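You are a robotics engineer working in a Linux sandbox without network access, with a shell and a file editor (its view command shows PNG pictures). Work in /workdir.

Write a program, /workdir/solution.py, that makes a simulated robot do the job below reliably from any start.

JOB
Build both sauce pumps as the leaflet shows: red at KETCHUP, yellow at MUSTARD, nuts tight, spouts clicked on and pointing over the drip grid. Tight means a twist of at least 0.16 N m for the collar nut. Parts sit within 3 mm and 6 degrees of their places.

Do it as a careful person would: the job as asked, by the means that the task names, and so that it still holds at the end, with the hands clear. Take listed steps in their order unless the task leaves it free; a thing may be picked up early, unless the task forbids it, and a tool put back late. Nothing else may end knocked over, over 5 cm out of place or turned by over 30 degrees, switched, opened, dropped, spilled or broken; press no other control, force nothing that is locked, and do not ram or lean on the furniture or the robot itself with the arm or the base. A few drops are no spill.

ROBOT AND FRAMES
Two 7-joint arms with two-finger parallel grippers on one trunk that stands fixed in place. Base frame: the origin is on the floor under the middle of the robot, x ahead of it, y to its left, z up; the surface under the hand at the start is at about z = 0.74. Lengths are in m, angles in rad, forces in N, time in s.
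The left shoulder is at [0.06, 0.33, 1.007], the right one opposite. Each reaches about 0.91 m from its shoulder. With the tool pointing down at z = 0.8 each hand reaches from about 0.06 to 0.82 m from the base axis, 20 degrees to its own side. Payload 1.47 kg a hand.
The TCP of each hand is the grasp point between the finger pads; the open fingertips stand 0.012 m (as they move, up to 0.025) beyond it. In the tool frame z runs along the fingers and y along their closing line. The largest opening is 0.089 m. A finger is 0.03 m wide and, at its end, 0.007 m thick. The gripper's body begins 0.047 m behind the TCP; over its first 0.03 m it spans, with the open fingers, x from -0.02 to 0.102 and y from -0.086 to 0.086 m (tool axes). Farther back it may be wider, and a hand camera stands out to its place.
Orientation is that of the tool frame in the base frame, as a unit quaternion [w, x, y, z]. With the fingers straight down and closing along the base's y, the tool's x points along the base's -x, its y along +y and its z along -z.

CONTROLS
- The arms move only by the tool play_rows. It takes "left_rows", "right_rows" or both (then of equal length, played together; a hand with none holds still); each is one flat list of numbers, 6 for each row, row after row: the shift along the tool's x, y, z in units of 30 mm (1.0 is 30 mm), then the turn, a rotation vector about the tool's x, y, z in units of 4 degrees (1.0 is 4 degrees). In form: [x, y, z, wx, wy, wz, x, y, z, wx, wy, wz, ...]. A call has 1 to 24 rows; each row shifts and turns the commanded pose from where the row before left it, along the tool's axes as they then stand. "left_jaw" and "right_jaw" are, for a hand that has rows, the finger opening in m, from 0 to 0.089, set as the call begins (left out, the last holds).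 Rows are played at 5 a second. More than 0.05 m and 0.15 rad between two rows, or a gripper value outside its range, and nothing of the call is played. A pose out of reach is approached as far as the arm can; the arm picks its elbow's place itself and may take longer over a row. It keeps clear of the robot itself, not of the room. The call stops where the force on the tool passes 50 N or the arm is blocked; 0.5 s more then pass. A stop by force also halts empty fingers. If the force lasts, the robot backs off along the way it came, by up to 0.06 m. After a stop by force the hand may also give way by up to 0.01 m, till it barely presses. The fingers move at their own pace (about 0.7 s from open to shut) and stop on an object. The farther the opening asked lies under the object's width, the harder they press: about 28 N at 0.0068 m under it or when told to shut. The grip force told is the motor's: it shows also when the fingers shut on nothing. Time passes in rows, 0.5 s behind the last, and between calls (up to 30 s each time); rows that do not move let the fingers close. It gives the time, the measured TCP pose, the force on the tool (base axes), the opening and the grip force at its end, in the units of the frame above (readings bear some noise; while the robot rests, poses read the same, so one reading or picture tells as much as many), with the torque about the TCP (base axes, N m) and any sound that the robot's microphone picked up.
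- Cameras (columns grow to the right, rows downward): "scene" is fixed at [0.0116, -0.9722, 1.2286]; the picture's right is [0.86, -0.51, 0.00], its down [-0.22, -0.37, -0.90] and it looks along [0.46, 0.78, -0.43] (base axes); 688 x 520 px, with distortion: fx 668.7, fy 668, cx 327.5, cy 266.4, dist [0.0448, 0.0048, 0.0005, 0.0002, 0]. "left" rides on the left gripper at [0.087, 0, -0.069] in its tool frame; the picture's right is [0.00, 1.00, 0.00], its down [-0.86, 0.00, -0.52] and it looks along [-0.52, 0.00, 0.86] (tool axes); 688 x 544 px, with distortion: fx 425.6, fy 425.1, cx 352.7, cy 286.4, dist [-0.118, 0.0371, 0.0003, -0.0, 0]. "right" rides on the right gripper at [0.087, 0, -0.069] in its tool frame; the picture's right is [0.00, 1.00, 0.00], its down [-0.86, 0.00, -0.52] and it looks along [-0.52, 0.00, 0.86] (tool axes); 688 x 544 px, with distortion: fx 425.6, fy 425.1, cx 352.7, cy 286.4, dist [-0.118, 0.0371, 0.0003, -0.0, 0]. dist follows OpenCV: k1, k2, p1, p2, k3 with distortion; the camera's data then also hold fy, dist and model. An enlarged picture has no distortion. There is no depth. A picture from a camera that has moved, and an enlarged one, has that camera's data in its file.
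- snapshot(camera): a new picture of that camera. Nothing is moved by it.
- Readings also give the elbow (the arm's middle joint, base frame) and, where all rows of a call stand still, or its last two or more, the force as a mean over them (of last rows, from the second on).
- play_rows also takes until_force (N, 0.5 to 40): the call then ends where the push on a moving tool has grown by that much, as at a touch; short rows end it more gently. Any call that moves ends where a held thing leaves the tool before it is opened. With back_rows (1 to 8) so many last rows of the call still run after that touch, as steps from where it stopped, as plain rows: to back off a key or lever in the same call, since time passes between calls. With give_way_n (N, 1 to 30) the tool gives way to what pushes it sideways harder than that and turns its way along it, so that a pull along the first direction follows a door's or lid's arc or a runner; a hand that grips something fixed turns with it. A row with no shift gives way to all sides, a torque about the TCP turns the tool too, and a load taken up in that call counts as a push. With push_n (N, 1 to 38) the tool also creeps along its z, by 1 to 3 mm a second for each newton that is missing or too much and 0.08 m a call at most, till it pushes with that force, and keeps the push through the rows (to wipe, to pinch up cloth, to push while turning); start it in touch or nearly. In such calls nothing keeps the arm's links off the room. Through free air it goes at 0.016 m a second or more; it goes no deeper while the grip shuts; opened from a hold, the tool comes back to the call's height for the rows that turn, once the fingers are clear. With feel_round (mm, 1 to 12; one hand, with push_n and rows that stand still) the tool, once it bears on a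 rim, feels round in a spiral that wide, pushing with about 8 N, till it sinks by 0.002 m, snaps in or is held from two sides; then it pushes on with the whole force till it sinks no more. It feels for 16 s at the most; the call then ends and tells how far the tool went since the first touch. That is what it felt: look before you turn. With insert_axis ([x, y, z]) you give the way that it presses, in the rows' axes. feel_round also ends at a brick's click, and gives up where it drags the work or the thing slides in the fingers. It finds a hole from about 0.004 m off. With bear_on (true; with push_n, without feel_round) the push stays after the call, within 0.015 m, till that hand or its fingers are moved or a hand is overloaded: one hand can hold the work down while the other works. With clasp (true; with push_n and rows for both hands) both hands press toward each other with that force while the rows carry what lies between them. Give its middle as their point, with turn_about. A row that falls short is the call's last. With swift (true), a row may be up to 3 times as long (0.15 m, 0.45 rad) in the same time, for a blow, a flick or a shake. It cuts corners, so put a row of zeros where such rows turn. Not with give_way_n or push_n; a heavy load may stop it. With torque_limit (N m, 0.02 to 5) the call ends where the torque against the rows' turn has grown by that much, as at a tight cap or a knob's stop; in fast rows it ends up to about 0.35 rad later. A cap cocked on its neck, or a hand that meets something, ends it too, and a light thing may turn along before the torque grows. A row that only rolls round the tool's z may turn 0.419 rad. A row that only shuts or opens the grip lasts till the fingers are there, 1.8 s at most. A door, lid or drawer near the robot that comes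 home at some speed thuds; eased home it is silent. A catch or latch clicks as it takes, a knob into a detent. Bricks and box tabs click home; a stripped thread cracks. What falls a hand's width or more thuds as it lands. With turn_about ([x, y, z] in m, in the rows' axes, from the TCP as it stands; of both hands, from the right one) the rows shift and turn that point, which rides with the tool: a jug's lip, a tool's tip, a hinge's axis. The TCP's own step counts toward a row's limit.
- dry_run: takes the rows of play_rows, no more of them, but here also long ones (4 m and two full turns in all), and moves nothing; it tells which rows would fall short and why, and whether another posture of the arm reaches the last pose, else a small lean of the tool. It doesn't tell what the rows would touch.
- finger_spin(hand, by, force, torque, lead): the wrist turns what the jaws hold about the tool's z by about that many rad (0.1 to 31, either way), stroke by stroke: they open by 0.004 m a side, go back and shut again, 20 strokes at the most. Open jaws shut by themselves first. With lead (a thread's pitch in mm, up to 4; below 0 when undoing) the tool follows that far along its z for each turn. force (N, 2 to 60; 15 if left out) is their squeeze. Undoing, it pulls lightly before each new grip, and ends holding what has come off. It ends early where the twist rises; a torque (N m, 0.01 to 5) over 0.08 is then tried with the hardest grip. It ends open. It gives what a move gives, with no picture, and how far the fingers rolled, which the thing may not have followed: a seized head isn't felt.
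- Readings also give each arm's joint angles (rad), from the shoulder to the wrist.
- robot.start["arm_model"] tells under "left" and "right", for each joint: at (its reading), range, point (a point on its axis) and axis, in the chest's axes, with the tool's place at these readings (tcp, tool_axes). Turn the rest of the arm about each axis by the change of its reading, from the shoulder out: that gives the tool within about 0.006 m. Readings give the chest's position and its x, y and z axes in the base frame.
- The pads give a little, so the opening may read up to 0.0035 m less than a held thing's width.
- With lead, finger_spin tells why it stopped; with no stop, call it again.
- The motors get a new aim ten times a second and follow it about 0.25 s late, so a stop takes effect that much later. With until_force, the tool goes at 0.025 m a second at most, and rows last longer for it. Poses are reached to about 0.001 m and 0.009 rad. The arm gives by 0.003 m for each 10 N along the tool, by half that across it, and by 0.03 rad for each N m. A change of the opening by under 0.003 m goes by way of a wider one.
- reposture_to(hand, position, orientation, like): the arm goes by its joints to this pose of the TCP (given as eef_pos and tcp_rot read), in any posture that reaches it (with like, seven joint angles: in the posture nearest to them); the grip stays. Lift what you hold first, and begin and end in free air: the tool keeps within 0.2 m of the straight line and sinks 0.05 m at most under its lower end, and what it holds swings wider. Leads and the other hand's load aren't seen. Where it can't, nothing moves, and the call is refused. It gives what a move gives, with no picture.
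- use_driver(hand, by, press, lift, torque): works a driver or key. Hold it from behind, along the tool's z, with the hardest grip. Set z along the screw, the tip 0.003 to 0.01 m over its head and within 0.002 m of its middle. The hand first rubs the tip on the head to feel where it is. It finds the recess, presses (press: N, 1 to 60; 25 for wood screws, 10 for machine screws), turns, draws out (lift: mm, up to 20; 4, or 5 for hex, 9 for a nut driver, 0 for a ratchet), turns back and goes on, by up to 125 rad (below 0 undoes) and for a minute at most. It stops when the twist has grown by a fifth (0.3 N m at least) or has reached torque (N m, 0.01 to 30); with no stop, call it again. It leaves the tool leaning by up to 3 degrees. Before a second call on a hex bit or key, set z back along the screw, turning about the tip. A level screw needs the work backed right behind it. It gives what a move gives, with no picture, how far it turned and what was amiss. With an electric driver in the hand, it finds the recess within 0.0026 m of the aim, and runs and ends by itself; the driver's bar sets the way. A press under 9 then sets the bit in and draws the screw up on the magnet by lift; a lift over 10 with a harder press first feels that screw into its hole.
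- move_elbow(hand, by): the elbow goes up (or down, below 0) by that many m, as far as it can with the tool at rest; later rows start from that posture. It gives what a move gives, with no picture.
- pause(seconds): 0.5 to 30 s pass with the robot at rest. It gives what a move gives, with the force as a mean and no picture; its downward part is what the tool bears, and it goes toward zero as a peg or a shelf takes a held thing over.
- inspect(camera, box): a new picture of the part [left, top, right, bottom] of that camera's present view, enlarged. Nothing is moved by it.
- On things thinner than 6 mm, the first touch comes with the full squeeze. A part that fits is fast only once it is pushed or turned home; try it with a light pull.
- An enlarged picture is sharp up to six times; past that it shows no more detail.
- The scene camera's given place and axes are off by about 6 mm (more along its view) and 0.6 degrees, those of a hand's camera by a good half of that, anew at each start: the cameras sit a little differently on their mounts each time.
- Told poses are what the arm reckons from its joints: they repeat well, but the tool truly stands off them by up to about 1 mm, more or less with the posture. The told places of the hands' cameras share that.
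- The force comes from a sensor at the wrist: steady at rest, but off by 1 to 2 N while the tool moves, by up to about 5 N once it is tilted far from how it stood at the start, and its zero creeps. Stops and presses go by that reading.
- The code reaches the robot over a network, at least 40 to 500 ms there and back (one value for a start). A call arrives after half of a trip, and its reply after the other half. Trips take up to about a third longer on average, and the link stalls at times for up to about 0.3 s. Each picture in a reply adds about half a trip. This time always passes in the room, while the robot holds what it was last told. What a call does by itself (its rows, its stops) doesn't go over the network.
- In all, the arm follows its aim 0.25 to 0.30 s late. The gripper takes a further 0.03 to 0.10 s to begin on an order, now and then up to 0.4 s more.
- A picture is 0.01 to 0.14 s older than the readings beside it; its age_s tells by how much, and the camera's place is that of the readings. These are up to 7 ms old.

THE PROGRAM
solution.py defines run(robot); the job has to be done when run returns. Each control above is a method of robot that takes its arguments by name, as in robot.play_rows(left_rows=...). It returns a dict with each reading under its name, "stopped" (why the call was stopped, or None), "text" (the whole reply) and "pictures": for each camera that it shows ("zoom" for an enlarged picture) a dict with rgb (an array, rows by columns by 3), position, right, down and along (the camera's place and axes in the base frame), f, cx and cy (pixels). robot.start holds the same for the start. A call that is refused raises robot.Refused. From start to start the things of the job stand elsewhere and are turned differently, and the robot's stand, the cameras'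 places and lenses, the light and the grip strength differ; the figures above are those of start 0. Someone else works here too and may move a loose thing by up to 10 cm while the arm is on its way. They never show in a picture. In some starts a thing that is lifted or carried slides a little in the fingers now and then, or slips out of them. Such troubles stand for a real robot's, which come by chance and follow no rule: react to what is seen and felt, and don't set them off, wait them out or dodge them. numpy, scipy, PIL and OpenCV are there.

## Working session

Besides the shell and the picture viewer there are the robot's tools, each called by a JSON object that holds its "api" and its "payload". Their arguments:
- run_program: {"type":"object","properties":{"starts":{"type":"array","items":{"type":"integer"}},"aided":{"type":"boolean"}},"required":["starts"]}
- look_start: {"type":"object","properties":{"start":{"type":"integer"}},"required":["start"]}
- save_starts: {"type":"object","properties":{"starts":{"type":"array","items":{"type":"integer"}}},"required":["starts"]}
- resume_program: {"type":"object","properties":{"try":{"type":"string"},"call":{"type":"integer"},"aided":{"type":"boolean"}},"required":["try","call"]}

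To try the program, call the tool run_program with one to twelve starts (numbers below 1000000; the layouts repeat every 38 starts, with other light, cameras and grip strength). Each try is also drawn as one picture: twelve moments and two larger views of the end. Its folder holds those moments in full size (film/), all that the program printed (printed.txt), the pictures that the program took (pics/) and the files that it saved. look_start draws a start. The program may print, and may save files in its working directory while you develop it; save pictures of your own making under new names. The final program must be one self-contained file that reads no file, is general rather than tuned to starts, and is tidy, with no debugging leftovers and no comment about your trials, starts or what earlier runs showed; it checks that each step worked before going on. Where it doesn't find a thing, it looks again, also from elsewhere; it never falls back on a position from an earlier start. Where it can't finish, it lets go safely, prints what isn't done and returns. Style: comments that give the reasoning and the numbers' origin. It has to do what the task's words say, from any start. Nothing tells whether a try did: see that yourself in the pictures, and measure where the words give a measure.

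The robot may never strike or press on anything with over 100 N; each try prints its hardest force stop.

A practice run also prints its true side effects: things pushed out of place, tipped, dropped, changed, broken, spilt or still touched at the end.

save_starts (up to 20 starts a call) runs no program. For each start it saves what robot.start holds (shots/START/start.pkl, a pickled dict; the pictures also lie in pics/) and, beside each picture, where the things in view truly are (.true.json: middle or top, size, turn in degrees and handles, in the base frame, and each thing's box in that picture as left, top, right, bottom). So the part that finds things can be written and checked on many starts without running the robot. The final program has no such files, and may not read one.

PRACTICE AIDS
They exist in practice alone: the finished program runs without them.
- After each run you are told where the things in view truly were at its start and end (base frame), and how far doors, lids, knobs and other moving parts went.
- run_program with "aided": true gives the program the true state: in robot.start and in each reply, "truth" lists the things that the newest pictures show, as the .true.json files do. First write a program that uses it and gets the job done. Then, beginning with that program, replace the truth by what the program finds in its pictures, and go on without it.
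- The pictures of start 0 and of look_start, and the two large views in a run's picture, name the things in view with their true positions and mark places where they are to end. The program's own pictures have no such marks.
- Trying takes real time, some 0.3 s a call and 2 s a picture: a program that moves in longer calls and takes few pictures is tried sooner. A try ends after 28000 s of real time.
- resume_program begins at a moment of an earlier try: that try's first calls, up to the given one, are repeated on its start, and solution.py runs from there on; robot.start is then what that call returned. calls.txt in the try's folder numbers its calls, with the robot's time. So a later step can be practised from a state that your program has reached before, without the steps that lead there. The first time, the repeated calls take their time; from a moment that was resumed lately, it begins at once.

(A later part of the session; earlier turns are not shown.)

```bash
cd /workdir && sed -n 1,260p src/i_job.py
```

```text
# ---------------------------------------------------------------- the job

# The leaflet's steps in their order.  on: what the part is centred on.  Then the height of its
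# foot over the table where it can first touch, where the fingers let go, and where it rests.
# Ball and spring are let go at the cylinder's mouth, which is narrower than a finger.
Step = namedtuple('Step', 'on entry release rest')
STEPS = {
    'grid': Step('stand', 66, 8, 8),
    'jar': Step('stand', 66, 8, 8),
    'lid': Step('jar', 108, 101, 101),
    'cylinder': Step('lid', 123, 31, 31),
    'ball': Step('cylinder', 143, 143.5, 35),
    'spring': Step('cylinder', 143, 110.5, 36.5),
    'plunger': Step('cylinder', 143, 92, 92),
    'nut': Step('plunger', 192, 143.5, 135),
    'ring': Step('plunger', 192, 148.5, 148.5),
    'spout': Step('plunger', 192, 180, 180),
}
NUT_HOME = TABLE + 0.1295  # the nut's foot once it is screwed down
NUT_PITCH = 0.002
PATIENCE = 6               # setbacks at one step before it is given up
PATIENCE = 3  #DBG
TIGHT = 0.18               # N m; the task's 0.16 and the wrist sensor's noise




class Pump:
    def __init__(self, colour, x):
        self.colour, self.x = colour, x  # its well's place along the stand
        self.parts = {}


class Job(Worker):
    def __init__(self, robot):
        super().__init__(robot)
        self.pumps, self.done, self.last_seen = [], [], None

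    def read_labels(self):
        """KETCHUP is printed on red and MUSTARD on yellow, on the wall in front of each well."""
        stand, views, votes = self.stand.pose, self.first_views, 0
        for look_again in (False, True):
            if look_again:
                front = stand @ [0, -0.2, 0.35]
                views = self.overlook(min(self.hands, key=lambda h: apart(h.shoulder, front)), front)
            for side in (-1, 1):
                label = stand @ (lattice(side * WELL_X + spread(36, 4), [-31], [37, 46, 55]) * MM)
                for view in self.bench.views_of(views, label.mean(0) - 0.004 * stand.R[:, 1]):
                    rgb = view.colours(label)
                    votes += side * (is_colour('red', rgb).sum() - is_colour('yellow', rgb).sum())
            log('labels', votes)  #DBG
            if abs(votes) > 30:
                self.pumps = [Pump('red', np.sign(votes) * WELL_X), Pump('yellow', -np.sign(votes) * WELL_X)]
                return
        raise Setback('the labels on the stand could not be read')

    def seat(self, kind, pump, height):
        """A part's pose at that height over its seat: on what it goes into, as last measured."""
        stand, base = self.stand.pose, pump.parts.get(STEPS[kind].on)
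        point = stand @ (np.array([0, RECESS_Y, 0] if kind == 'grid' else [pump.x, WELL_Y, 0]) * MM)
        R = stand.R @ turn(-np.pi / 2 * UP) if kind == 'spout' else stand.R
        return Pose(base.pose @ (base.shape.height * UP) if base else point, R).at_height(TABLE + height * MM)

    def goal(self, kind, pump):
        step = STEPS[kind]
        return Place(self.seat(kind, pump, step.release), (step.entry - step.release + 14) * MM)

    def loose(self, kind, colour=None):
        return [t for t in self.bench.all(kind) if not t.pump and not t.fallen and t.colour in (None, colour or t.colour)]

    # Taking and setting down.

    def take(self, hand, thing, tool, before, width, opening):
        """Go from the pose before onto the part, shut the fingers, and check that they hold it."""
        self.go(hand, before, opening)
        if hand.lower(tool) and np.linalg.norm(hand.pose.p - tool.p) > 0.0025:
            trouble = 'met something at'
        else:
            hand.set_jaw(0.0)
            if abs(hand.width - width) < 0.003:
                hand.thing, hand.hold, hand.held_width = thing, hand.pose.inverse() @ thing.pose, hand.width
                # The fingers centre the part along their closing line; along the pads it stays put.
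                hand.hold.p[1] = (tool.inverse() @ thing.pose).p[1]
                hand.likeness = None
                return self.bench.things.remove(thing)
            hand.set_jaw(opening)
            trouble = 'did not close on'
        hand.move(before)
        if thing.fallen or thing.missed:
            self.forget(thing)
        thing.missed = not thing.missed
        raise Setback(f'the fingers {trouble} the {thing}')

    def pick(self, thing, route):
        hand, grip, spin = route.hand, GRIPS[thing.kind], spun(route.first_spin)
        if not self.measure(hand, thing, (thing.pose @ spin @ route.grasp).R):
            self.forget(thing)
            raise Setback(f'the {thing} is not where it was seen')
        tool = thing.pose @ spin @ route.grasp
        above = tool.shifted((thing.shape.height - grip.tips[0] * MM + 0.01) * UP)
        self.take(hand, thing, tool, above, grip.width * MM, route.opening)
        hand.hold = hand.hold @ spin
        self.memorise(hand)
        hand.move(hand.target.shifted(0.035 * UP))  # clear of the trays' rims and holders

    def let_go(self, hand, opening):
        thing, hand.thing = hand.thing, None
        thing.pose = hand.pose @ hand.hold
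        self.bench.things.append(thing)
        hand.set_jaw(opening)
        hand.move(hand.target.shifted((thing.shape.height - GRIPS[thing.kind].tips[0] * MM + 0.012) * UP))

    def stand_up(self, thing, rescue):
        """Take a fallen part, turn it in the air, let it go at a free spot, and see how it stands."""
        hand, tool = rescue.hand, thing.pose @ rescue.grasp
        self.take(hand, thing, tool, tool @ BACK_OFF, rescue.width, rescue.opening)
        hand.move(hand.target.shifted(0.035 * UP))
        tool = rescue.release @ hand.hold.inverse()
        self.go(hand, tool.shifted(0.015 * UP))
        hand.lower(tool.shifted(-0.004 * UP), 2.5, 0.02)
        log('  release', hand.pose @ hand.hold, versus(thing, hand.pose @ hand.hold))  #DBG
        hand.thing, self.last_seen = None, rescue.release.p
        hand.set_jaw(rescue.opening)
        hand.move(hand.target @ BACK_OFF)
        hand.move(hand.target.shifted((2 * thing.shape.reach) * UP))
        if self.examine(thing.kind, rescue.release @ thing.shape.middle):
            self.last_seen = None

    def forget(self, thing):
        self.bench.things.remove(thing)
        self.last_seen = thing.pose.p

    def set_down(self, hand, pose, opening):
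        """Stand the held part at a free place."""
        thing = hand.thing
        self.go(hand, pose.shifted(0.035 * UP) @ hand.hold.inverse())
        self.gauge(hand)
        goal = pose @ hand.hold.inverse()
        hand.move(goal.shifted(0.02 * UP))
        hand.lower(goal.shifted(-0.0015 * UP), 3.0)
        self.let_go(hand, opening)
        thing.pose = pose

    def foresee(self, kind):
        """A planner for the table as it will be once that step is done."""
        kinds = list(STEPS)[:list(STEPS).index(kind) + 1]
        built = [Thing(k, self.seat(k, pump, STEPS[k].rest)) for k in kinds for pump in self.pumps]
        return Planner(Bench([t for t in self.bench.things if t.kind not in kinds] + built), self.hands)

    def hemmed_in(self, steps):
        """A part to move now, because the growing pumps will make it, or one behind it, hard to reach."""
        for kind in steps:
            later = self.foresee(kind)
            for thing in self.loose(kind):
                then = later.route(thing, Place(thing.pose), None)
                if not then or then.cost > 2.5:
                    now = self.planner.route(thing, Place(thing.pose), None)
                    if now and (not then or now.cost < then.cost - 1):
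                        return thing
                    if not then and (other := self.planner.blocker(thing)):
                        return other

    def relay(self, thing, pump):
        """Move a part to where a hand can take it in a way that suits its seat."""
        pump = next((p for p in self.pumps if p.colour == thing.colour), pump)
        plan = self.planner.relay(thing, self.goal(thing.kind, pump), self.foresee(thing.kind))
        if not plan:
            raise Setback(f'no hand can move the {thing}')
        _, spot, route = plan
        log(f'RELAY {thing}', thing.pose, '->', spot.pose, route.hand.side, route.grasp, round(plan[0], 2))  #DBG
        self.pick(thing, route)
        self.set_down(route.hand, spot.pose @ spun(route.last_spin), route.opening)

    # Building.

    def sight_seat(self, kind, pump, route):
        """Measure what the part goes into, with the hand turned as it will be for that."""
        seat = self.seat(kind, pump, STEPS[kind].entry) @ spun(route.last_spin)
        focus = seat.at_height(TABLE + 0.015).p if kind == 'grid' else seat.p
        return self.measure(route.hand, pump.parts.get(STEPS[kind].on, self.stand), (seat @ route.grasp).R, focus)

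    def insert(self, pump, route, sighted):
        """Lower the held part onto its seat.  If it won't go in, measure both again."""
        hand, kind = route.hand, route.hand.thing.kind
        for attempt in range(3 if hand.likeness else 1):  # a part that can't be gauged is better gripped anew
            if (attempt or not sighted) and not self.sight_seat(kind, pump, route):
                self.last_seen = self.stand.pose.p
                raise Setback(f'the {STEPS[kind].on} is not where it was seen')
            goal = self.goal(kind, pump)
            above = goal.pose.shifted(goal.rise * UP) @ spun(route.last_spin)
            self.go(hand, above @ hand.hold.inverse())
            if self.gauge(hand):
                hand.move(above @ hand.hold.inverse())
            log('  above', hand.pose @ hand.hold, versus(hand.thing, hand.pose @ hand.hold))  #DBG
            home, hand.clicked = (above @ hand.hold.inverse()).shifted(-goal.rise * UP), False
            if self.press_home(hand, hand.aimed(home)):
                for force in (10.0, 20.0) if kind == 'spout' else ():
                    if not hand.clicked:
                        hand.lower(hand.target.shifted(-0.01 * UP), force, 0.01)
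                return self.centre(hand, pump)
            hand.move(hand.target.at_height(home.p[2] + goal.rise))
        raise Setback(f'the {hand.thing} does not go in')

    def press_home(self, hand, home):
        """Down to the pose.  A part that catches is lifted clear and tried where its seat is
        then likeliest; sliding would only drag the loose parts below along."""
        kind, goal = hand.thing.kind, home
        beyond = {'ball': 0.0, 'spring': 0.0, 'nut': 0.008, 'spout': 0.006}.get(kind, 0.0015)
        guard = 6.0 if kind in ('grid', 'jar', 'lid') else 3.0  # more would tip a tall part in the fingers
        play = 0.0014 if kind == 'cylinder' else 0.0009          # from how far off a part finds its way in
        sense = 1 if STEPS[kind].on == 'plunger' else -1        # a hole goes toward what it bears on, a peg away
        offsets = lattice(spread(0.0036, 0.0003), spread(0.0036, 0.0003), [0])
        odds, finds = np.exp(-(apart(offsets, 0) / 0.002) ** 2), np.exp(-(apart(offsets[:, None], offsets) / play) ** 4)
        hand.follow([], still=4)
        for attempt in range(12):
            idle = hand.force, hand.moment
            hand.lower(goal.shifted(-beyond * UP), guard, 0.016 if attempt else 0.032)
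            left = hand.pose.p[2] - home.p[2]
            if left < 0.002:
                log(f'  depth left {left * 1e3:.1f} after {attempt}', ((hand.pose.p - home.p) * 1e3)[:2].round(1))  #DBG
                return True
            if kind == 'cylinder' and 0.07 < left < 0.089:
                # It catches on a step inside the lid; 89.3 mm from home only its narrow nose is in there.
                log(f'  stir {left * 1e3:.1f}', ((hand.pose.p - home.p) * 1e3)[:2].round(1))  #DBG
                hand.stir(goal.shifted(0.0893 * UP))
                continue
            hand.follow([hand.target.shifted(-0.0015 * UP)], still=4)
            # The wrist tells to about 8 mm where the part bears, and so on which side the seat lies.
            side = sense * np.cross(UP, hand.torque_about((hand.pose @ hand.hold).p, *idle)) / max((hand.force - idle[0])[2], 3.0)
            log(f'  caught {left * 1e3:.1f}', ((hand.pose.p - home.p) * 1e3)[:2].round(1), (hand.force - idle[0]).round(1), (side * 1e3)[:2].round())  #DBG
            ways = offsets - (hand.pose.p - home.p) * [1, 1, 0]
            odds *= (1.1 - finds[apart(ways, 0).argmin()]) * np.exp(unit(ways) @ side / max(0.012, np.linalg.norm(side) / 1.5))
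            goal = home.shifted(offsets[(finds @ odds).argmax()])
            clear = hand.target.p[2] + 0.007
            hand.follow([hand.target.at_height(clear), goal.at_height(clear)], still=4)
        return False

    def centre(self, hand, pump):
        """Jar, lid and cylinder each have 1.5 mm of play; keep that from adding up."""
        off = (self.seat('jar', pump, 0).p - (hand.pose @ hand.hold).p) * [1, 1, 0]
        if hand.thing.kind not in ('grid', 'ball', 'spring') and np.linalg.norm(off) > 0.001:
            hand.lower(hand.target.shifted(off), 3.0, 0.005)

    def look_into(self, hand, pump):
        """What lies in a pump's cylinder.  From above, the ball is a plain disc with a glint over
        twice as bright as the floor round it; the spring, mirrored in that disc, mottles it."""
        mouth = self.seat('ball', pump, STEPS['ball'].entry)
        R = aim(hand.bearing(mouth.p), CAMERA_TILT)
        self.go(hand, Pose(mouth.p + 0.17 * UP - R @ CAMERA, R))
        view = hand.look(mouth.p + lattice([-0.02, 0.02], [-0.02, 0.02], [0]))
        ball = self.seat('ball', pump, STEPS['ball'].rest + 8).p
        core, disc, floor = (view.colours(ball + np.kron(np.linspace(*radii, 12)[:, None], level(np.arange(90) * np.pi / 45)) * MM).mean(1)
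                             for radii in ((0, 3), (3.5, 6), (9.8, 10.8)))
        glint, mottling = np.percentile(core, 99) / np.median(floor), np.ptp(np.percentile(disc, [10, 90])) / np.median(disc)
        log(f'  bore c{view.number} glint {glint:.2f} disc {np.median(disc) / np.median(floor):.2f} mottling {mottling:.2f}'); note(kind='bore', pose=mouth, what='bore')  #DBG
        return [] if glint < 1.5 else ['ball'] if mottling < 0.22 else ['ball', 'spring']

    def check_seat(self, hand, thing, pump):
```

```bash
cd /workdir && sed -n 261,500p src/i_job.py
```

```text
        """Whether a picture, from here or from another side, shows the part where it belongs."""
        seat = self.seat(thing.kind, pump, STEPS[thing.kind].rest)
        if thing.kind in ('ball', 'spring'):
            thing.pose = seat
            return thing.kind in self.look_into(hand, pump)
        for R in (hand.pose.R, aim(hand.bearing(seat.p) - np.copysign(1.0, -hand.roll(hand.pose)), 0.2)):
            thing.pose = seat
            seen = self.measure(hand, thing, R)
            log('  seat', seen, ((thing.pose.p - seat.p) * 1e3).round(1), 'well', ((thing.pose.p - self.seat('jar', pump, 0).p) * 1e3)[:2].round(1), round(np.degrees(wrap(thing.pose.yaw - seat.yaw)), 1))  #DBG
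            if seen and apart(thing.pose.p, seat.p) < 0.005 and abs(wrap(thing.pose.yaw - seat.yaw)) < 0.07:
                if thing.kind == 'cylinder': pump.parts['cylinder'] = thing; self.look_into(hand, pump); del pump.parts['cylinder']  #DBG
                return True
        return False

    def choose(self, kind, pump):
        """The loose part that is the handiest for this pump, and its route if there is a direct one."""
        others = [p for p in self.pumps if p is not pump and kind not in p.parts and kind != 'grid']
        options = []
        for thing in self.loose(kind, pump.colour):
            route = self.planner.route(thing, Place(thing.pose), self.goal(kind, pump), GRIPS[kind].lean)
            cost = route.cost if route else 5.0
            for other in others if not thing.colour else ():  # mind what that leaves for the other pump
                rival = self.planner.route(thing, Place(thing.pose), self.goal(kind, other), GRIPS[kind].lean)
                cost -= rival.cost if rival else 5.0
            options.append((cost, thing, route))
        if not options:
            self.last_seen = self.stand.pose.p
            raise Setback(f'no {kind} stands ready')
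        return min(options, key=lambda option: option[0])[1:]

    def fit_part(self, kind, pump):
        for thing in [t for t in self.bench.all(*RIGHTING) if t.fallen and not t.pump]:
            if rescue := self.planner.rescue(thing):
                return self.stand_up(thing, rescue)
            if other := self.planner.blocker(thing):
                return self.relay(other, pump)
        if kind in ('jar', 'cylinder', 'plunger') and not any(kind in p.parts for p in self.pumps):  # these add height
            while thing := self.hemmed_in(list(STEPS)[list(STEPS).index(kind) + 1:]):
                self.relay(thing, pump)
        thing, route = self.choose(kind, pump)
        if not route:
            reachable = self.planner.route(thing, Place(thing.pose), None)
            return self.relay(thing if reachable else self.planner.blocker(thing) or thing, pump)
        log(f'ROUTE {thing}', thing.pose, route.hand.side, route.grasp, f'cost {route.cost:.2f} opening {route.opening}')  #DBG
        hand, sighted = route.hand, self.sight_seat(kind, pump, route)
        try:
            self.pick(thing, route)
            self.insert(pump, route, sighted)
        except Slip:  # over its seat it may have dropped home, but a spout would not be clicked on
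            if kind == 'spout' or apart((hand.pose @ hand.hold).p, self.goal(kind, pump).pose.p) > 0.03:
                raise
        self.let_go(hand, route.opening)
        if not self.check_seat(hand, thing, pump):
            self.forget(thing)
            raise Setback(f'the {thing} is not on its seat')
        thing.pump, pump.parts[kind] = pump, thing

    # The collar nut.  The cylinder is not keyed to the lid and turns along unless it is pressed
    # down, and the nut slides in a grip from 20 N on.  So the fingertips turn it from on top.

    def strokes(self, nut):
        """A hand, and the longest clockwise run of poses in which its fingertips stand on the nut."""
        top = nut.pose @ (nut.shape.height * UP)
        for tilt in (0.0, 0.1, 0.2, 0.3, 0.45):
            for hand in sorted(self.hands, key=lambda h: apart(h.shoulder, top)):
                room, runs = self.planner.room(hand, 0.029, nut, nut.pose), [[]]
                for heading in hand.bearing(top) + np.arange(1.7, -1.7, -0.14):
                    R = aim(heading, tilt)
                    pose = Pose(top - R @ [-0.015 * (tilt > 0), 0, fingertip(0.029)], R)
                    if hand.reaches(pose.shifted(0.01 * UP)) and room(pose) > 0.005:
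                        runs[-1].append(pose)
                    else:
                        runs.append([])
                if max(map(len, runs)) > 10:
                    return hand, max(runs, key=len)
        raise Setback('no hand has room to turn the nut')

    def twist(self, hand, start, angles, pushes):
        """One stroke under a push.  Gives the nut's height at its end and the twist then felt."""
        idle = hand.force, hand.moment
        if not hand.lower(start.shifted(-0.02 * UP), 3.0):
            raise Setback('the fingertips did not find the nut')
        touch = hand.target
        for push in pushes:
            # A push bends the arm outward; give way by its 1.3 N/mm so as not to shove the stand.
            sideways_force = (hand.force - idle[0]) * [1, 1, 0]
            hand.follow([hand.target.shifted(np.clip(sideways_force / 1300, -0.004, 0.004))], still=2, push_n=push)
        tips = np.array([-0.015 * (start.R[2, 0] > 0.05), 0, fingertip(hand.width)])
        hand.follow([hand.target.turned(-a * UP, hand.target @ tips) for a in angles], still=0, push_n=pushes[-1])
        axis = hand.pose @ tips
        felt = hand.torque_about(axis, *idle)[2]
        # The push has taken the command about 0.7 mm deeper for each newton; unbend the same way.
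        hand.target = hand.target.shifted(-0.0007 * pushes[-1] * UP)
        end = touch.turned(-angles[-1] * UP, touch @ tips)
        hand.follow(between(hand.target, end, 0.01) + [end.shifted(0.01 * UP)])
        if hand.stopped:
            hand.move(end.shifted(0.01 * UP))
        log(f'  stroke foot {axis[2] - 0.019:.4f} twist {felt:.3f}', axis, [(t['name'][-3:], t['centre'], t['yaw']) for t in TRUTH if apart(np.array(t['centre']), axis) < 0.02 and t['name'][-3:] in ('nut', 'der', 'lid')])  #DBG
        return axis[2] - SHAPES['nut'].height, felt

    def tighten(self, pump):
        nut = pump.parts['nut']
        hand, poses = self.strokes(nut)
        start, foot, sweep = poses[0], nut.pose.p[2], 0.14 * (len(poses) - 1)
        log('NUT', hand.side, start, sweep)  #DBG
        self.go(hand, start.shifted(0.055 * UP), 0.029)  # over the plunger's rod
        hand.move(start.shifted(0.012 * UP))
        axis, before, down, pressed = nut.pose.p, np.inf, False, 0
        for _ in range(int(45 / sweep)):  # it is down after three turns; allow for seven
            hover = start.shifted((foot - nut.pose.p[2] + 0.008) * UP)
            back = (hover.yaw - hand.target.yaw + 0.5) % (2 * np.pi) - 0.5
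            hand.follow([hover.turned(-a * UP, axis) for a in np.linspace(back, 0, int(abs(back) / 0.13) + 2)])
            if down:
                foot, felt = self.twist(hand, hover, np.arange(1, 25) * 0.04, (12, 24, 36, 36))
                pressed += felt > TIGHT
            else:
                foot, felt = self.twist(hand, hover, np.arange(1, len(poses)) * 0.14, (12, 12))
                stalled = before - foot < 0.5 * NUT_PITCH * sweep / (2 * np.pi)
                before, down = foot, foot < NUT_HOME + 0.003 * stalled
            if pressed == 2:
                break
        hand.move(hand.target.shifted(0.055 * UP))
        nut.pose = nut.pose.at_height(foot)
        if pressed < 2:
            raise Setback('the nut does not come tight')
        nut.pose = nut.pose.at_height(NUT_HOME)
        pump.parts['tight nut'] = nut
        self.follow_stand(hand)
        self.measure(hand, nut, hand.pose.R)
        log('  off the well', ((nut.pose.p - self.seat('jar', pump, 0).p) * 1e3).round(1))  #DBG

    def follow_stand(self, hand):
        before, recess = self.stand.pose, self.seat('grid', self.pumps[0], 15).p
        if self.measure(hand, self.stand, aim(hand.bearing(recess), 0.4), recess):
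            now, self.stand.pose = self.stand.pose, before
            self.shift_stand(now)

    # Going on after a setback.

    def empty_hands(self):
        for hand in self.hands:
            if hand.has_lost_hold():
                hand.thing, self.last_seen = None, hand.pose.p
                hand.move(hand.target.shifted(0.03 * UP))
            if hand.thing:
                opening = GRIPS[hand.thing.kind].openings[-1] * MM
                hand.thing.pose = hand.pose @ hand.hold
                for spot in self.planner.spots(hand.thing, hand.pose.p):
                    spin = self.planner.best_spin(hand, hand.thing, spot, hand.hold.inverse(), opening)[1]
                    if spin is not None:
                        self.set_down(hand, spot.pose @ spun(spin), opening)
                        break

    def recover(self):
        self.empty_hands()
        if self.last_seen is not None:
            near, self.last_seen = self.last_seen, None
            self.search(near)

    def achieve(self, name, pump, action, *arguments):
        """Repeat an action until the pump has that part.  A round may only clear the way."""
        log(f'STEP {name} {pump.colour} c{CALLS[0]} cpu {time.process_time():.0f} wall {time.time() - T0:.0f}'); checkpoint(self)  #DBG
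        setbacks = 0
        for _ in range(15):
            if name in pump.parts or setbacks == PATIENCE:
                break
            try:
                self.recover()
                action(*arguments)
            except Setback as setback:
                log('SETBACK', setback)  #DBG
                print(f'{name} of the {pump.colour} pump: {setback}')
                setbacks += 1
        if name not in pump.parts:
            raise Setback(f'gave up on the {name} of the {pump.colour} pump')

    def build(self):
        if not self.pumps:
            self.take_stock()
            if self.bench.missing():
                self.search()
            if not self.bench.all('stand'):
                raise Setback('the stand was not found')
            self.read_labels()
        for kind in STEPS:
            for pump in self.pumps[:1] if kind == 'grid' else self.pumps:
                self.achieve(kind, pump, self.fit_part, kind, pump)
                if kind == 'nut':
                    self.achieve('tight nut', pump, self.tighten, pump)


def checkpoint(job):  #DBG
    plain = lambda t: dict(kind=t.kind, p=t.pose.p, R=t.pose.R, colour=t.colour, pump=t.pump and t.pump.colour, solids=[(s.pose.p, s.pose.R, s.half, s.is_round) for s in t.shape.solids] if t.kind in ('tray', 'leaflet') else None)  #DBG
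    pickle.dump(dict(calls=CALLS[0], things=[plain(t) for t in job.bench.things], pumps=[(p.colour, p.x, list(p.parts)) for p in job.pumps], mounts=[h.mount for h in job.hands], parked=[h.side for h in job.parked]), open(f'state{CALLS[0]}.pkl', 'wb'))  #DBG
def restore(job, S):  #DBG
    CALLS[0] = S['calls']; job.pumps = [Pump(c, x) for c, x, _ in S['pumps']]; job.parked = [h for h in job.hands if h.side in S['parked']]  #DBG
    for h, m in zip(job.hands, S['mounts']): h.mount = m  #DBG
    for d in S['things']:  #DBG
        t = Thing(d['kind'], Pose(d['p'], d['R']), d['colour'], d['solids'] and Shape([Solid(Pose(p, R), h, r) for p, R, h, r in d['solids']], [])); job.bench.things.append(t)  #DBG
        for p, (_, _, names) in zip(job.pumps, S['pumps']):  #DBG
            if d['pump'] == p.colour: t.pump = p; p.parts.update({n: t for n in names if n.split()[-1] == t.kind})  #DBG
RESUME = None  #DBG
def run(robot):
    if RESUME:  #DBG
        robot.start = pickle.load(open(RESUME.rsplit('/', 1)[0] + '/start.pkl', 'rb'))  #DBG
    pickle.dump(dict(robot.start), open('start.pkl', 'wb'))  #DBG
    job = Job(robot)
    if RESUME:  #DBG
        restore(job, pickle.load(open(RESUME, 'rb'))); r = job.hands[0].call('pause', seconds=0.5); job.hands[1].read(r)  #DBG
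    try:
        job.build()
        print('Both pumps are built.')
    except Setback as setback:
        print(f'Not done: {setback}.')
    except Exception: log(traceback.format_exc()); return  #DBG
    try:
        job.empty_hands()
        for hand in job.hands:
            job.park(hand)
    except Setback as setback:
        print(f'The hands are not put away: {setback}.')
    log('END', [list(p.parts) for p in job.pumps], f'cpu {time.process_time():.0f}')  #DBG
```

```bash
cd /workdir && cat src/*.py dev/x3.py > solution.py && python3 -m py_compile solution.py
```

```text
(no output)
```

{"api": "run_program", "payload": {"starts": [0,1,2,3,5,6], "aided": true}}

```text
start 0: the program ran to its end; ended at 721 s after 326 calls; force stops 0; side effects: none; picture: runs/035_start0/film.png
truly, at the start (base frame, m): sauce pump stand middle [0.436, -0.043, 0.773], turned 178.0 degrees; drip grid middle [0.298, -0.385, 0.753], turned -90.0 degrees; red sauce jar middle [0.525, 0.265, 0.794], turned -90.0 degrees; pump lid middle [0.528, 0.135, 0.755], turned 11.0 degrees; pump cylinder middle [0.448, 0.423, 0.796], turned 96.0 degrees; valve ball middle [0.289, 0.177, 0.752], turned -41.0 degrees; return spring middle [0.527, 0.363, 0.767], turned -23.0 degrees; red-tipped plunger middle [0.43, 0.232, 0.794], turned -90.0 degrees; portion ring middle [0.293, 0.347, 0.747], turned -145.0 degrees; yellow sauce jar middle [0.525, -0.445, 0.794], turned -90.0 degrees; pump lid middle [0.525, -0.325, 0.755], turned -90.0 degrees; pump cylinder middle [0.426, -0.582, 0.796], turned -167.0 degrees; valve ball middle [0.557, -0.567, 0.748], turned 130.0 degrees; return spring middle [0.215, -0.36, 0.767], turned -135.0 degrees; yellow-tipped plunger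 middle [0.43, -0.412, 0.794], turned -90.0 degrees; portion ring middle [0.365, -0.415, 0.751], turned -90.0 degrees
truly, at the end (base frame, m): sauce pump stand middle [0.436, -0.043, 0.773], turned 178.0 degrees; drip grid middle [0.298, -0.385, 0.753], turned -90.0 degrees; red sauce jar middle [0.525, 0.265, 0.794], turned -90.0 degrees; pump lid middle [0.63, 0.021, 0.751], turned -64.0 degrees; pump cylinder middle [0.448, 0.423, 0.796], turned 96.0 degrees; valve ball middle [0.404, 0.013, 0.756], turned 138.0 degrees; return spring middle [0.526, 0.121, 0.756], turned 170.0 degrees; red-tipped plunger middle [0.476, 0.16, 0.794], turned -9.0 degrees; yellow sauce jar middle [0.525, -0.445, 0.794], turned -90.0 degrees; pump lid middle [0.525, -0.325, 0.755], turned -90.0 degrees; pump cylinder middle [0.504, -0.082, 0.804], turned -145.0 degrees; valve ball middle [0.557, -0.567, 0.748], turned 130.0 degrees; return spring middle [0.215, -0.36, 0.767], turned -135.0 degrees; yellow-tipped plunger middle [0.43, -0.412, 0.794], turned -90.0 degrees; portion ring middle [0.365, -0.415, 0.751], turned -90.0 degrees; collar nut middle [0.32, 0.247, 0.753], turned 167.0 degrees
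Both pumps are built.

start 1: the program ran to its end; ended at 667 s after 297 calls; force stops 0; side effects: none; picture: runs/035_start1/film.png
truly, at the start (base frame, m): sauce pump stand middle [0.608, -0.152, 0.773], turned 173.0 degrees; drip grid middle [0.486, -0.518, 0.753], turned -85.0 degrees; red sauce jar middle [0.725, 0.165, 0.794], turned -90.0 degrees; pump lid middle [0.725, 0.045, 0.755], turned -90.0 degrees; pump cylinder middle [0.52, 0.321, 0.796], turned -3.0 degrees; valve ball middle [0.778, -0.117, 0.748], turned -76.0 degrees; return spring middle [0.802, 0.198, 0.767], turned 136.0 degrees; red-tipped plunger middle [0.63, 0.132, 0.794], turned -90.0 degrees; portion ring middle [0.67, 0.247, 0.747], turned 124.0 degrees; yellow sauce jar middle [0.717, -0.559, 0.794], turned -85.0 degrees; pump lid middle [0.707, -0.44, 0.755], turned -85.0 degrees; pump cylinder middle [0.84, -0.539, 0.796], turned -58.0 degrees; valve ball middle [0.777, -0.299, 0.748], turned -139.0 degrees; return spring middle [0.522, -0.315, 0.767], turned 135.0 degrees; yellow-tipped plunger middle [0.619, -0.534, 0.794], turned -85.0 degrees; portion ring middle [0.741, -0.344, 0.747], turned 159.0 degrees
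truly, at the end (base frame, m): sauce pump stand middle [0.608, -0.152, 0.773], turned 173.0 degrees; drip grid middle [0.486, -0.518, 0.753], turned -85.0 degrees; red sauce jar middle [0.725, 0.165, 0.794], turned -90.0 degrees; pump lid middle [0.725, 0.045, 0.755], turned -90.0 degrees; pump cylinder middle [0.491, 0.18, 0.8], turned 64.0 degrees; valve ball middle [0.778, -0.117, 0.748], turned -76.0 degrees; return spring middle [0.741, 0.079, 0.781], turned 137.0 degrees; red-tipped plunger middle [0.631, 0.133, 0.794], turned -91.0 degrees; portion ring middle [0.67, 0.247, 0.747], turned 124.0 degrees; yellow sauce jar middle [0.717, -0.559, 0.794], turned -85.0 degrees; pump lid middle [0.654, -0.045, 0.761], turned -14.0 degrees; pump cylinder middle [0.84, -0.539, 0.796], turned -58.0 degrees; valve ball middle [0.777, -0.299, 0.748], turned -139.0 degrees; return spring middle [0.522, -0.315, 0.767], turned 135.0 degrees; yellow-tipped plunger middle [0.622, -0.322, 0.75], turned -173.0 degrees; portion ring middle [0.644, -0.233, 0.759], turned -129.0 degrees
Both pumps are built.

start 2: the program ran to its end; ended at 719 s after 345 calls; force stops 1, the hardest at 50 N; side effects: none; picture: runs/035_start2/film.png
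truly, at the start (base frame, m): sauce pump stand middle [0.537, -0.011, 0.773], turned -9.0 degrees; drip grid middle [0.398, -0.335, 0.753], turned -90.0 degrees; red sauce jar middle [0.625, 0.315, 0.794], turned -90.0 degrees; pump lid middle [0.625, 0.195, 0.755], turned -90.0 degrees; pump cylinder middle [0.682, 0.439, 0.796], turned -47.0 degrees; valve ball middle [0.374, 0.292, 0.752], turned 35.0 degrees; return spring middle [0.357, -0.048, 0.767], turned 96.0 degrees; red-tipped plunger middle [0.53, 0.282, 0.794], turned -90.0 degrees; portion ring middle [0.352, 0.039, 0.747], turned 85.0 degrees; yellow sauce jar middle [0.625, -0.395, 0.794], turned -90.0 degrees; pump lid middle [0.625, -0.275, 0.755], turned -90.0 degrees; pump cylinder middle [0.486, -0.533, 0.796], turned -101.0 degrees; valve ball middle [0.588, -0.192, 0.748], turned 92.0 degrees; return spring middle [0.336, -0.301, 0.767], turned 0.0 degrees; yellow-tipped plunger middle [0.53, -0.362, 0.794], turned -90.0 degrees; portion ring middle [0.335, -0.109, 0.747], turned -3.0 degrees
truly, at the end (base frame, m): sauce pump stand middle [0.537, -0.011, 0.773], turned -9.0 degrees; drip grid middle [0.398, -0.335, 0.753], turned -90.0 degrees; red sauce jar middle [0.625, 0.315, 0.794], turned -90.0 degrees; pump lid middle [0.625, 0.195, 0.755], turned -90.0 degrees; pump cylinder middle [0.682, 0.439, 0.796], turned -47.0 degrees; valve ball middle [0.374, 0.292, 0.752], turned 35.0 degrees; return spring middle [0.489, -0.141, 0.767], turned 8.0 degrees; red-tipped plunger middle [0.568, 0.19, 0.754], turned 14.0 degrees; portion ring middle [0.352, 0.039, 0.747], turned 85.0 degrees; yellow sauce jar middle [0.625, -0.395, 0.794], turned -90.0 degrees; pump lid middle [0.411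, -0.14, 0.751], turned 74.0 degrees; pump cylinder middle [0.486, -0.533, 0.796], turned -101.0 degrees; valve ball middle [0.552, -0.193, 0.748], turned -26.0 degrees; return spring middle [0.336, -0.301, 0.767], turned 0.0 degrees; yellow-tipped plunger middle [0.53, -0.362, 0.794], turned -90.0 degrees; portion ring middle [0.374, 0.084, 0.747], turned -88.0 degrees
Both pumps are built.

start 3: the program ran to its end; ended at 566 s after 285 calls; force stops 0; side effects: none; picture: runs/035_start3/film.png
truly, at the start (base frame, m): sauce pump stand middle [0.62, -0.09, 0.773], turned -90.0 degrees; drip grid middle [0.498, -0.385, 0.753], turned -90.0 degrees; red sauce jar middle [0.716, 0.428, 0.79], turned 87.0 degrees; pump lid middle [0.725, 0.145, 0.755], turned -90.0 degrees; pump cylinder middle [0.717, 0.277, 0.8], turned -20.0 degrees; valve ball middle [0.408, -0.148, 0.748], turned -16.0 degrees; return spring middle [0.479, -0.101, 0.767], turned -10.0 degrees; red-tipped plunger middle [0.63, 0.232, 0.794], turned -90.0 degrees; portion ring middle [0.441, 0.015, 0.747], turned 132.0 degrees; yellow sauce jar middle [0.725, -0.445, 0.794], turned -90.0 degrees; pump lid middle [0.73, -0.317, 0.755], turned 92.0 degrees; pump cylinder middle [0.483, -0.577, 0.796], turned -40.0 degrees; valve ball middle [0.753, 0.008, 0.748], turned 125.0 degrees; return spring middle [0.766, -0.092, 0.767], turned -21.0 degrees; yellow-tipped plunger middle [0.63, -0.412, 0.794], turned -90.0 degrees; portion ring middle [0.765, -0.049, 0.747], turned 89.0 degrees
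truly, at the end (base frame, m): sauce pump stand middle [0.62, -0.09, 0.773], turned -90.0 degrees; drip grid middle [0.498, -0.385, 0.753], turned -90.0 degrees; red sauce jar middle [0.716, 0.428, 0.79], turned 87.0 degrees; pump lid middle [0.711, 0.14, 0.755], turned -127.0 degrees; pump cylinder middle [0.717, 0.277, 0.8], turned -20.0 degrees; valve ball middle [0.628, -0.165, 0.756], turned 90.0 degrees; return spring middle [0.552, -0.071, 0.775], turned -6.0 degrees; red-tipped plunger middle [0.69, 0.047, 0.79], turned 154.0 degrees; portion ring middle [0.441, 0.015, 0.747], turned 132.0 degrees; yellow sauce jar middle [0.725, -0.445, 0.794], turned -90.0 degrees; pump lid middle [0.73, -0.317, 0.755], turned 92.0 degrees; pump cylinder middle [0.483, -0.577, 0.796], turned -40.0 degrees; valve ball middle [0.753, 0.008, 0.748], turned 125.0 degrees; return spring middle [0.766, -0.092, 0.767], turned -21.0 degrees; yellow-tipped plunger middle [0.63, -0.412, 0.794], turned -90.0 degrees; portion ring middle [0.765, -0.049, 0.747], turned 89.0 degrees
Both pumps are built.

start 5: the program ran to its end; ended at 542 s after 297 calls; force stops 0; side effects: none; picture: runs/035_start5/film.png
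truly, at the start (base frame, m): sauce pump stand middle [0.524, -0.137, 0.773], turned 13.0 degrees; drip grid middle [0.411, -0.437, 0.753], turned -88.0 degrees; red sauce jar middle [0.521, 0.337, 0.79], turned 2.0 degrees; pump lid middle [0.602, 0.2, 0.755], turned -81.0 degrees; pump cylinder middle [0.441, 0.213, 0.8], turned 84.0 degrees; valve ball middle [0.636, 0.011, 0.748], turned 64.0 degrees; return spring middle [0.354, 0.238, 0.771], turned -63.0 degrees; red-tipped plunger middle [0.499, 0.176, 0.794], turned -88.0 degrees; portion ring middle [0.348, -0.141, 0.747], turned -36.0 degrees; yellow sauce jar middle [0.64, -0.489, 0.794], turned -88.0 degrees; pump lid middle [0.641, -0.356, 0.755], turned 48.0 degrees; pump cylinder middle [0.505, -0.506, 0.8], turned 3.0 degrees; valve ball middle [0.524, -0.336, 0.752], turned 106.0 degrees; return spring middle [0.339, -0.261, 0.767], turned 9.0 degrees; yellow-tipped plunger middle [0.544, -0.459, 0.794], turned -88.0 degrees; portion ring middle [0.47, -0.643, 0.747], turned 153.0 degrees
truly, at the end (base frame, m): sauce pump stand middle [0.524, -0.137, 0.773], turned 13.0 degrees; drip grid middle [0.407, -0.441, 0.753], turned -87.0 degrees; red sauce jar middle [0.521, 0.337, 0.79], turned 2.0 degrees; pump lid middle [0.602, 0.2, 0.755], turned -81.0 degrees; pump cylinder middle [0.441, 0.213, 0.8], turned 84.0 degrees; valve ball middle [0.636, 0.011, 0.748], turned 64.0 degrees; return spring middle [0.354, 0.238, 0.771], turned -63.0 degrees; red-tipped plunger middle [0.562, -0.067, 0.815], turned -56.0 degrees; portion ring middle [0.348, -0.141, 0.747], turned -36.0 degrees; yellow sauce jar middle [0.637, -0.494, 0.794], turned -88.0 degrees; pump lid middle [0.641, -0.381, 0.755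], turned 28.0 degrees; pump cylinder middle [0.502, -0.508, 0.8], turned 3.0 degrees; valve ball middle [0.523, -0.149, 0.814], turned 162.0 degrees; return spring middle [0.515, -0.184, 0.775], turned 90.0 degrees; yellow-tipped plunger middle [0.54, -0.46, 0.794], turned -87.0 degrees; portion ring middle [0.492, -0.389, 0.755], turned -11.0 degrees
Both pumps are built.

start 6: the program ran to its end; ended at 619 s after 299 calls; force stops 0; side effects: none; picture: runs/035_start6/film.png
truly, at the start (base frame, m): sauce pump stand middle [0.585, -0.177, 0.773], turned -90.0 degrees; drip grid middle [0.473, -0.466, 0.753], turned -91.0 degrees; red sauce jar middle [0.675, 0.165, 0.794], turned -90.0 degrees; pump lid middle [0.675, 0.045, 0.755], turned -90.0 degrees; pump cylinder middle [0.674, 0.314, 0.796], turned 18.0 degrees; valve ball middle [0.758, 0.137, 0.748], turned 53.0 degrees; return spring middle [0.767, -0.149, 0.767], turned 109.0 degrees; red-tipped plunger middle [0.58, 0.132, 0.794], turned -90.0 degrees; portion ring middle [0.409, -0.084, 0.747], turned -7.0 degrees; yellow sauce jar middle [0.712, -0.515, 0.794], turned 94.0 degrees; pump lid middle [0.716, -0.398, 0.755], turned -173.0 degrees; pump cylinder middle [0.603, -0.554, 0.8], turned -91.0 degrees; valve ball middle [0.388, -0.52, 0.748], turned -3.0 degrees; return spring middle [0.711, -0.141, 0.767], turned 62.0 degrees; yellow-tipped plunger middle [0.605, -0.496, 0.794], turned -91.0 degrees; portion ring middle [0.388, -0.383, 0.747], turned -169.0 degrees
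truly, at the end (base frame, m): sauce pump stand middle [0.585, -0.177, 0.773], turned -90.0 degrees; drip grid middle [0.473, -0.466, 0.753], turned -91.0 degrees; red sauce jar middle [0.675, 0.165, 0.794], turned -90.0 degrees; pump lid middle [0.492, 0.16, 0.755], turned 75.0 degrees; pump cylinder middle [0.674, 0.314, 0.796], turned 18.0 degrees; valve ball middle [0.758, 0.137, 0.748], turned 53.0 degrees; return spring middle [0.767, -0.149, 0.767], turned 109.0 degrees; red-tipped plunger middle [0.624, -0.112, 0.798], turned -158.0 degrees; portion ring middle [0.508, -0.203, 0.755], turned 38.0 degrees; yellow sauce jar middle [0.712, -0.515, 0.794], turned 94.0 degrees; pump lid middle [0.716, -0.398, 0.755], turned -173.0 degrees; pump cylinder middle [0.603, -0.554, 0.8], turned -91.0 degrees; valve ball middle [0.388, -0.52, 0.748], turned -3.0 degrees; return spring middle [0.586, -0.112, 0.76], turned 15.0 degrees; yellow-tipped plunger middle [0.605, -0.496, 0.794], turned -91.0 degrees; portion ring middle [0.388, -0.383, 0.747], turned -169.0 degrees
Both pumps are built.
```

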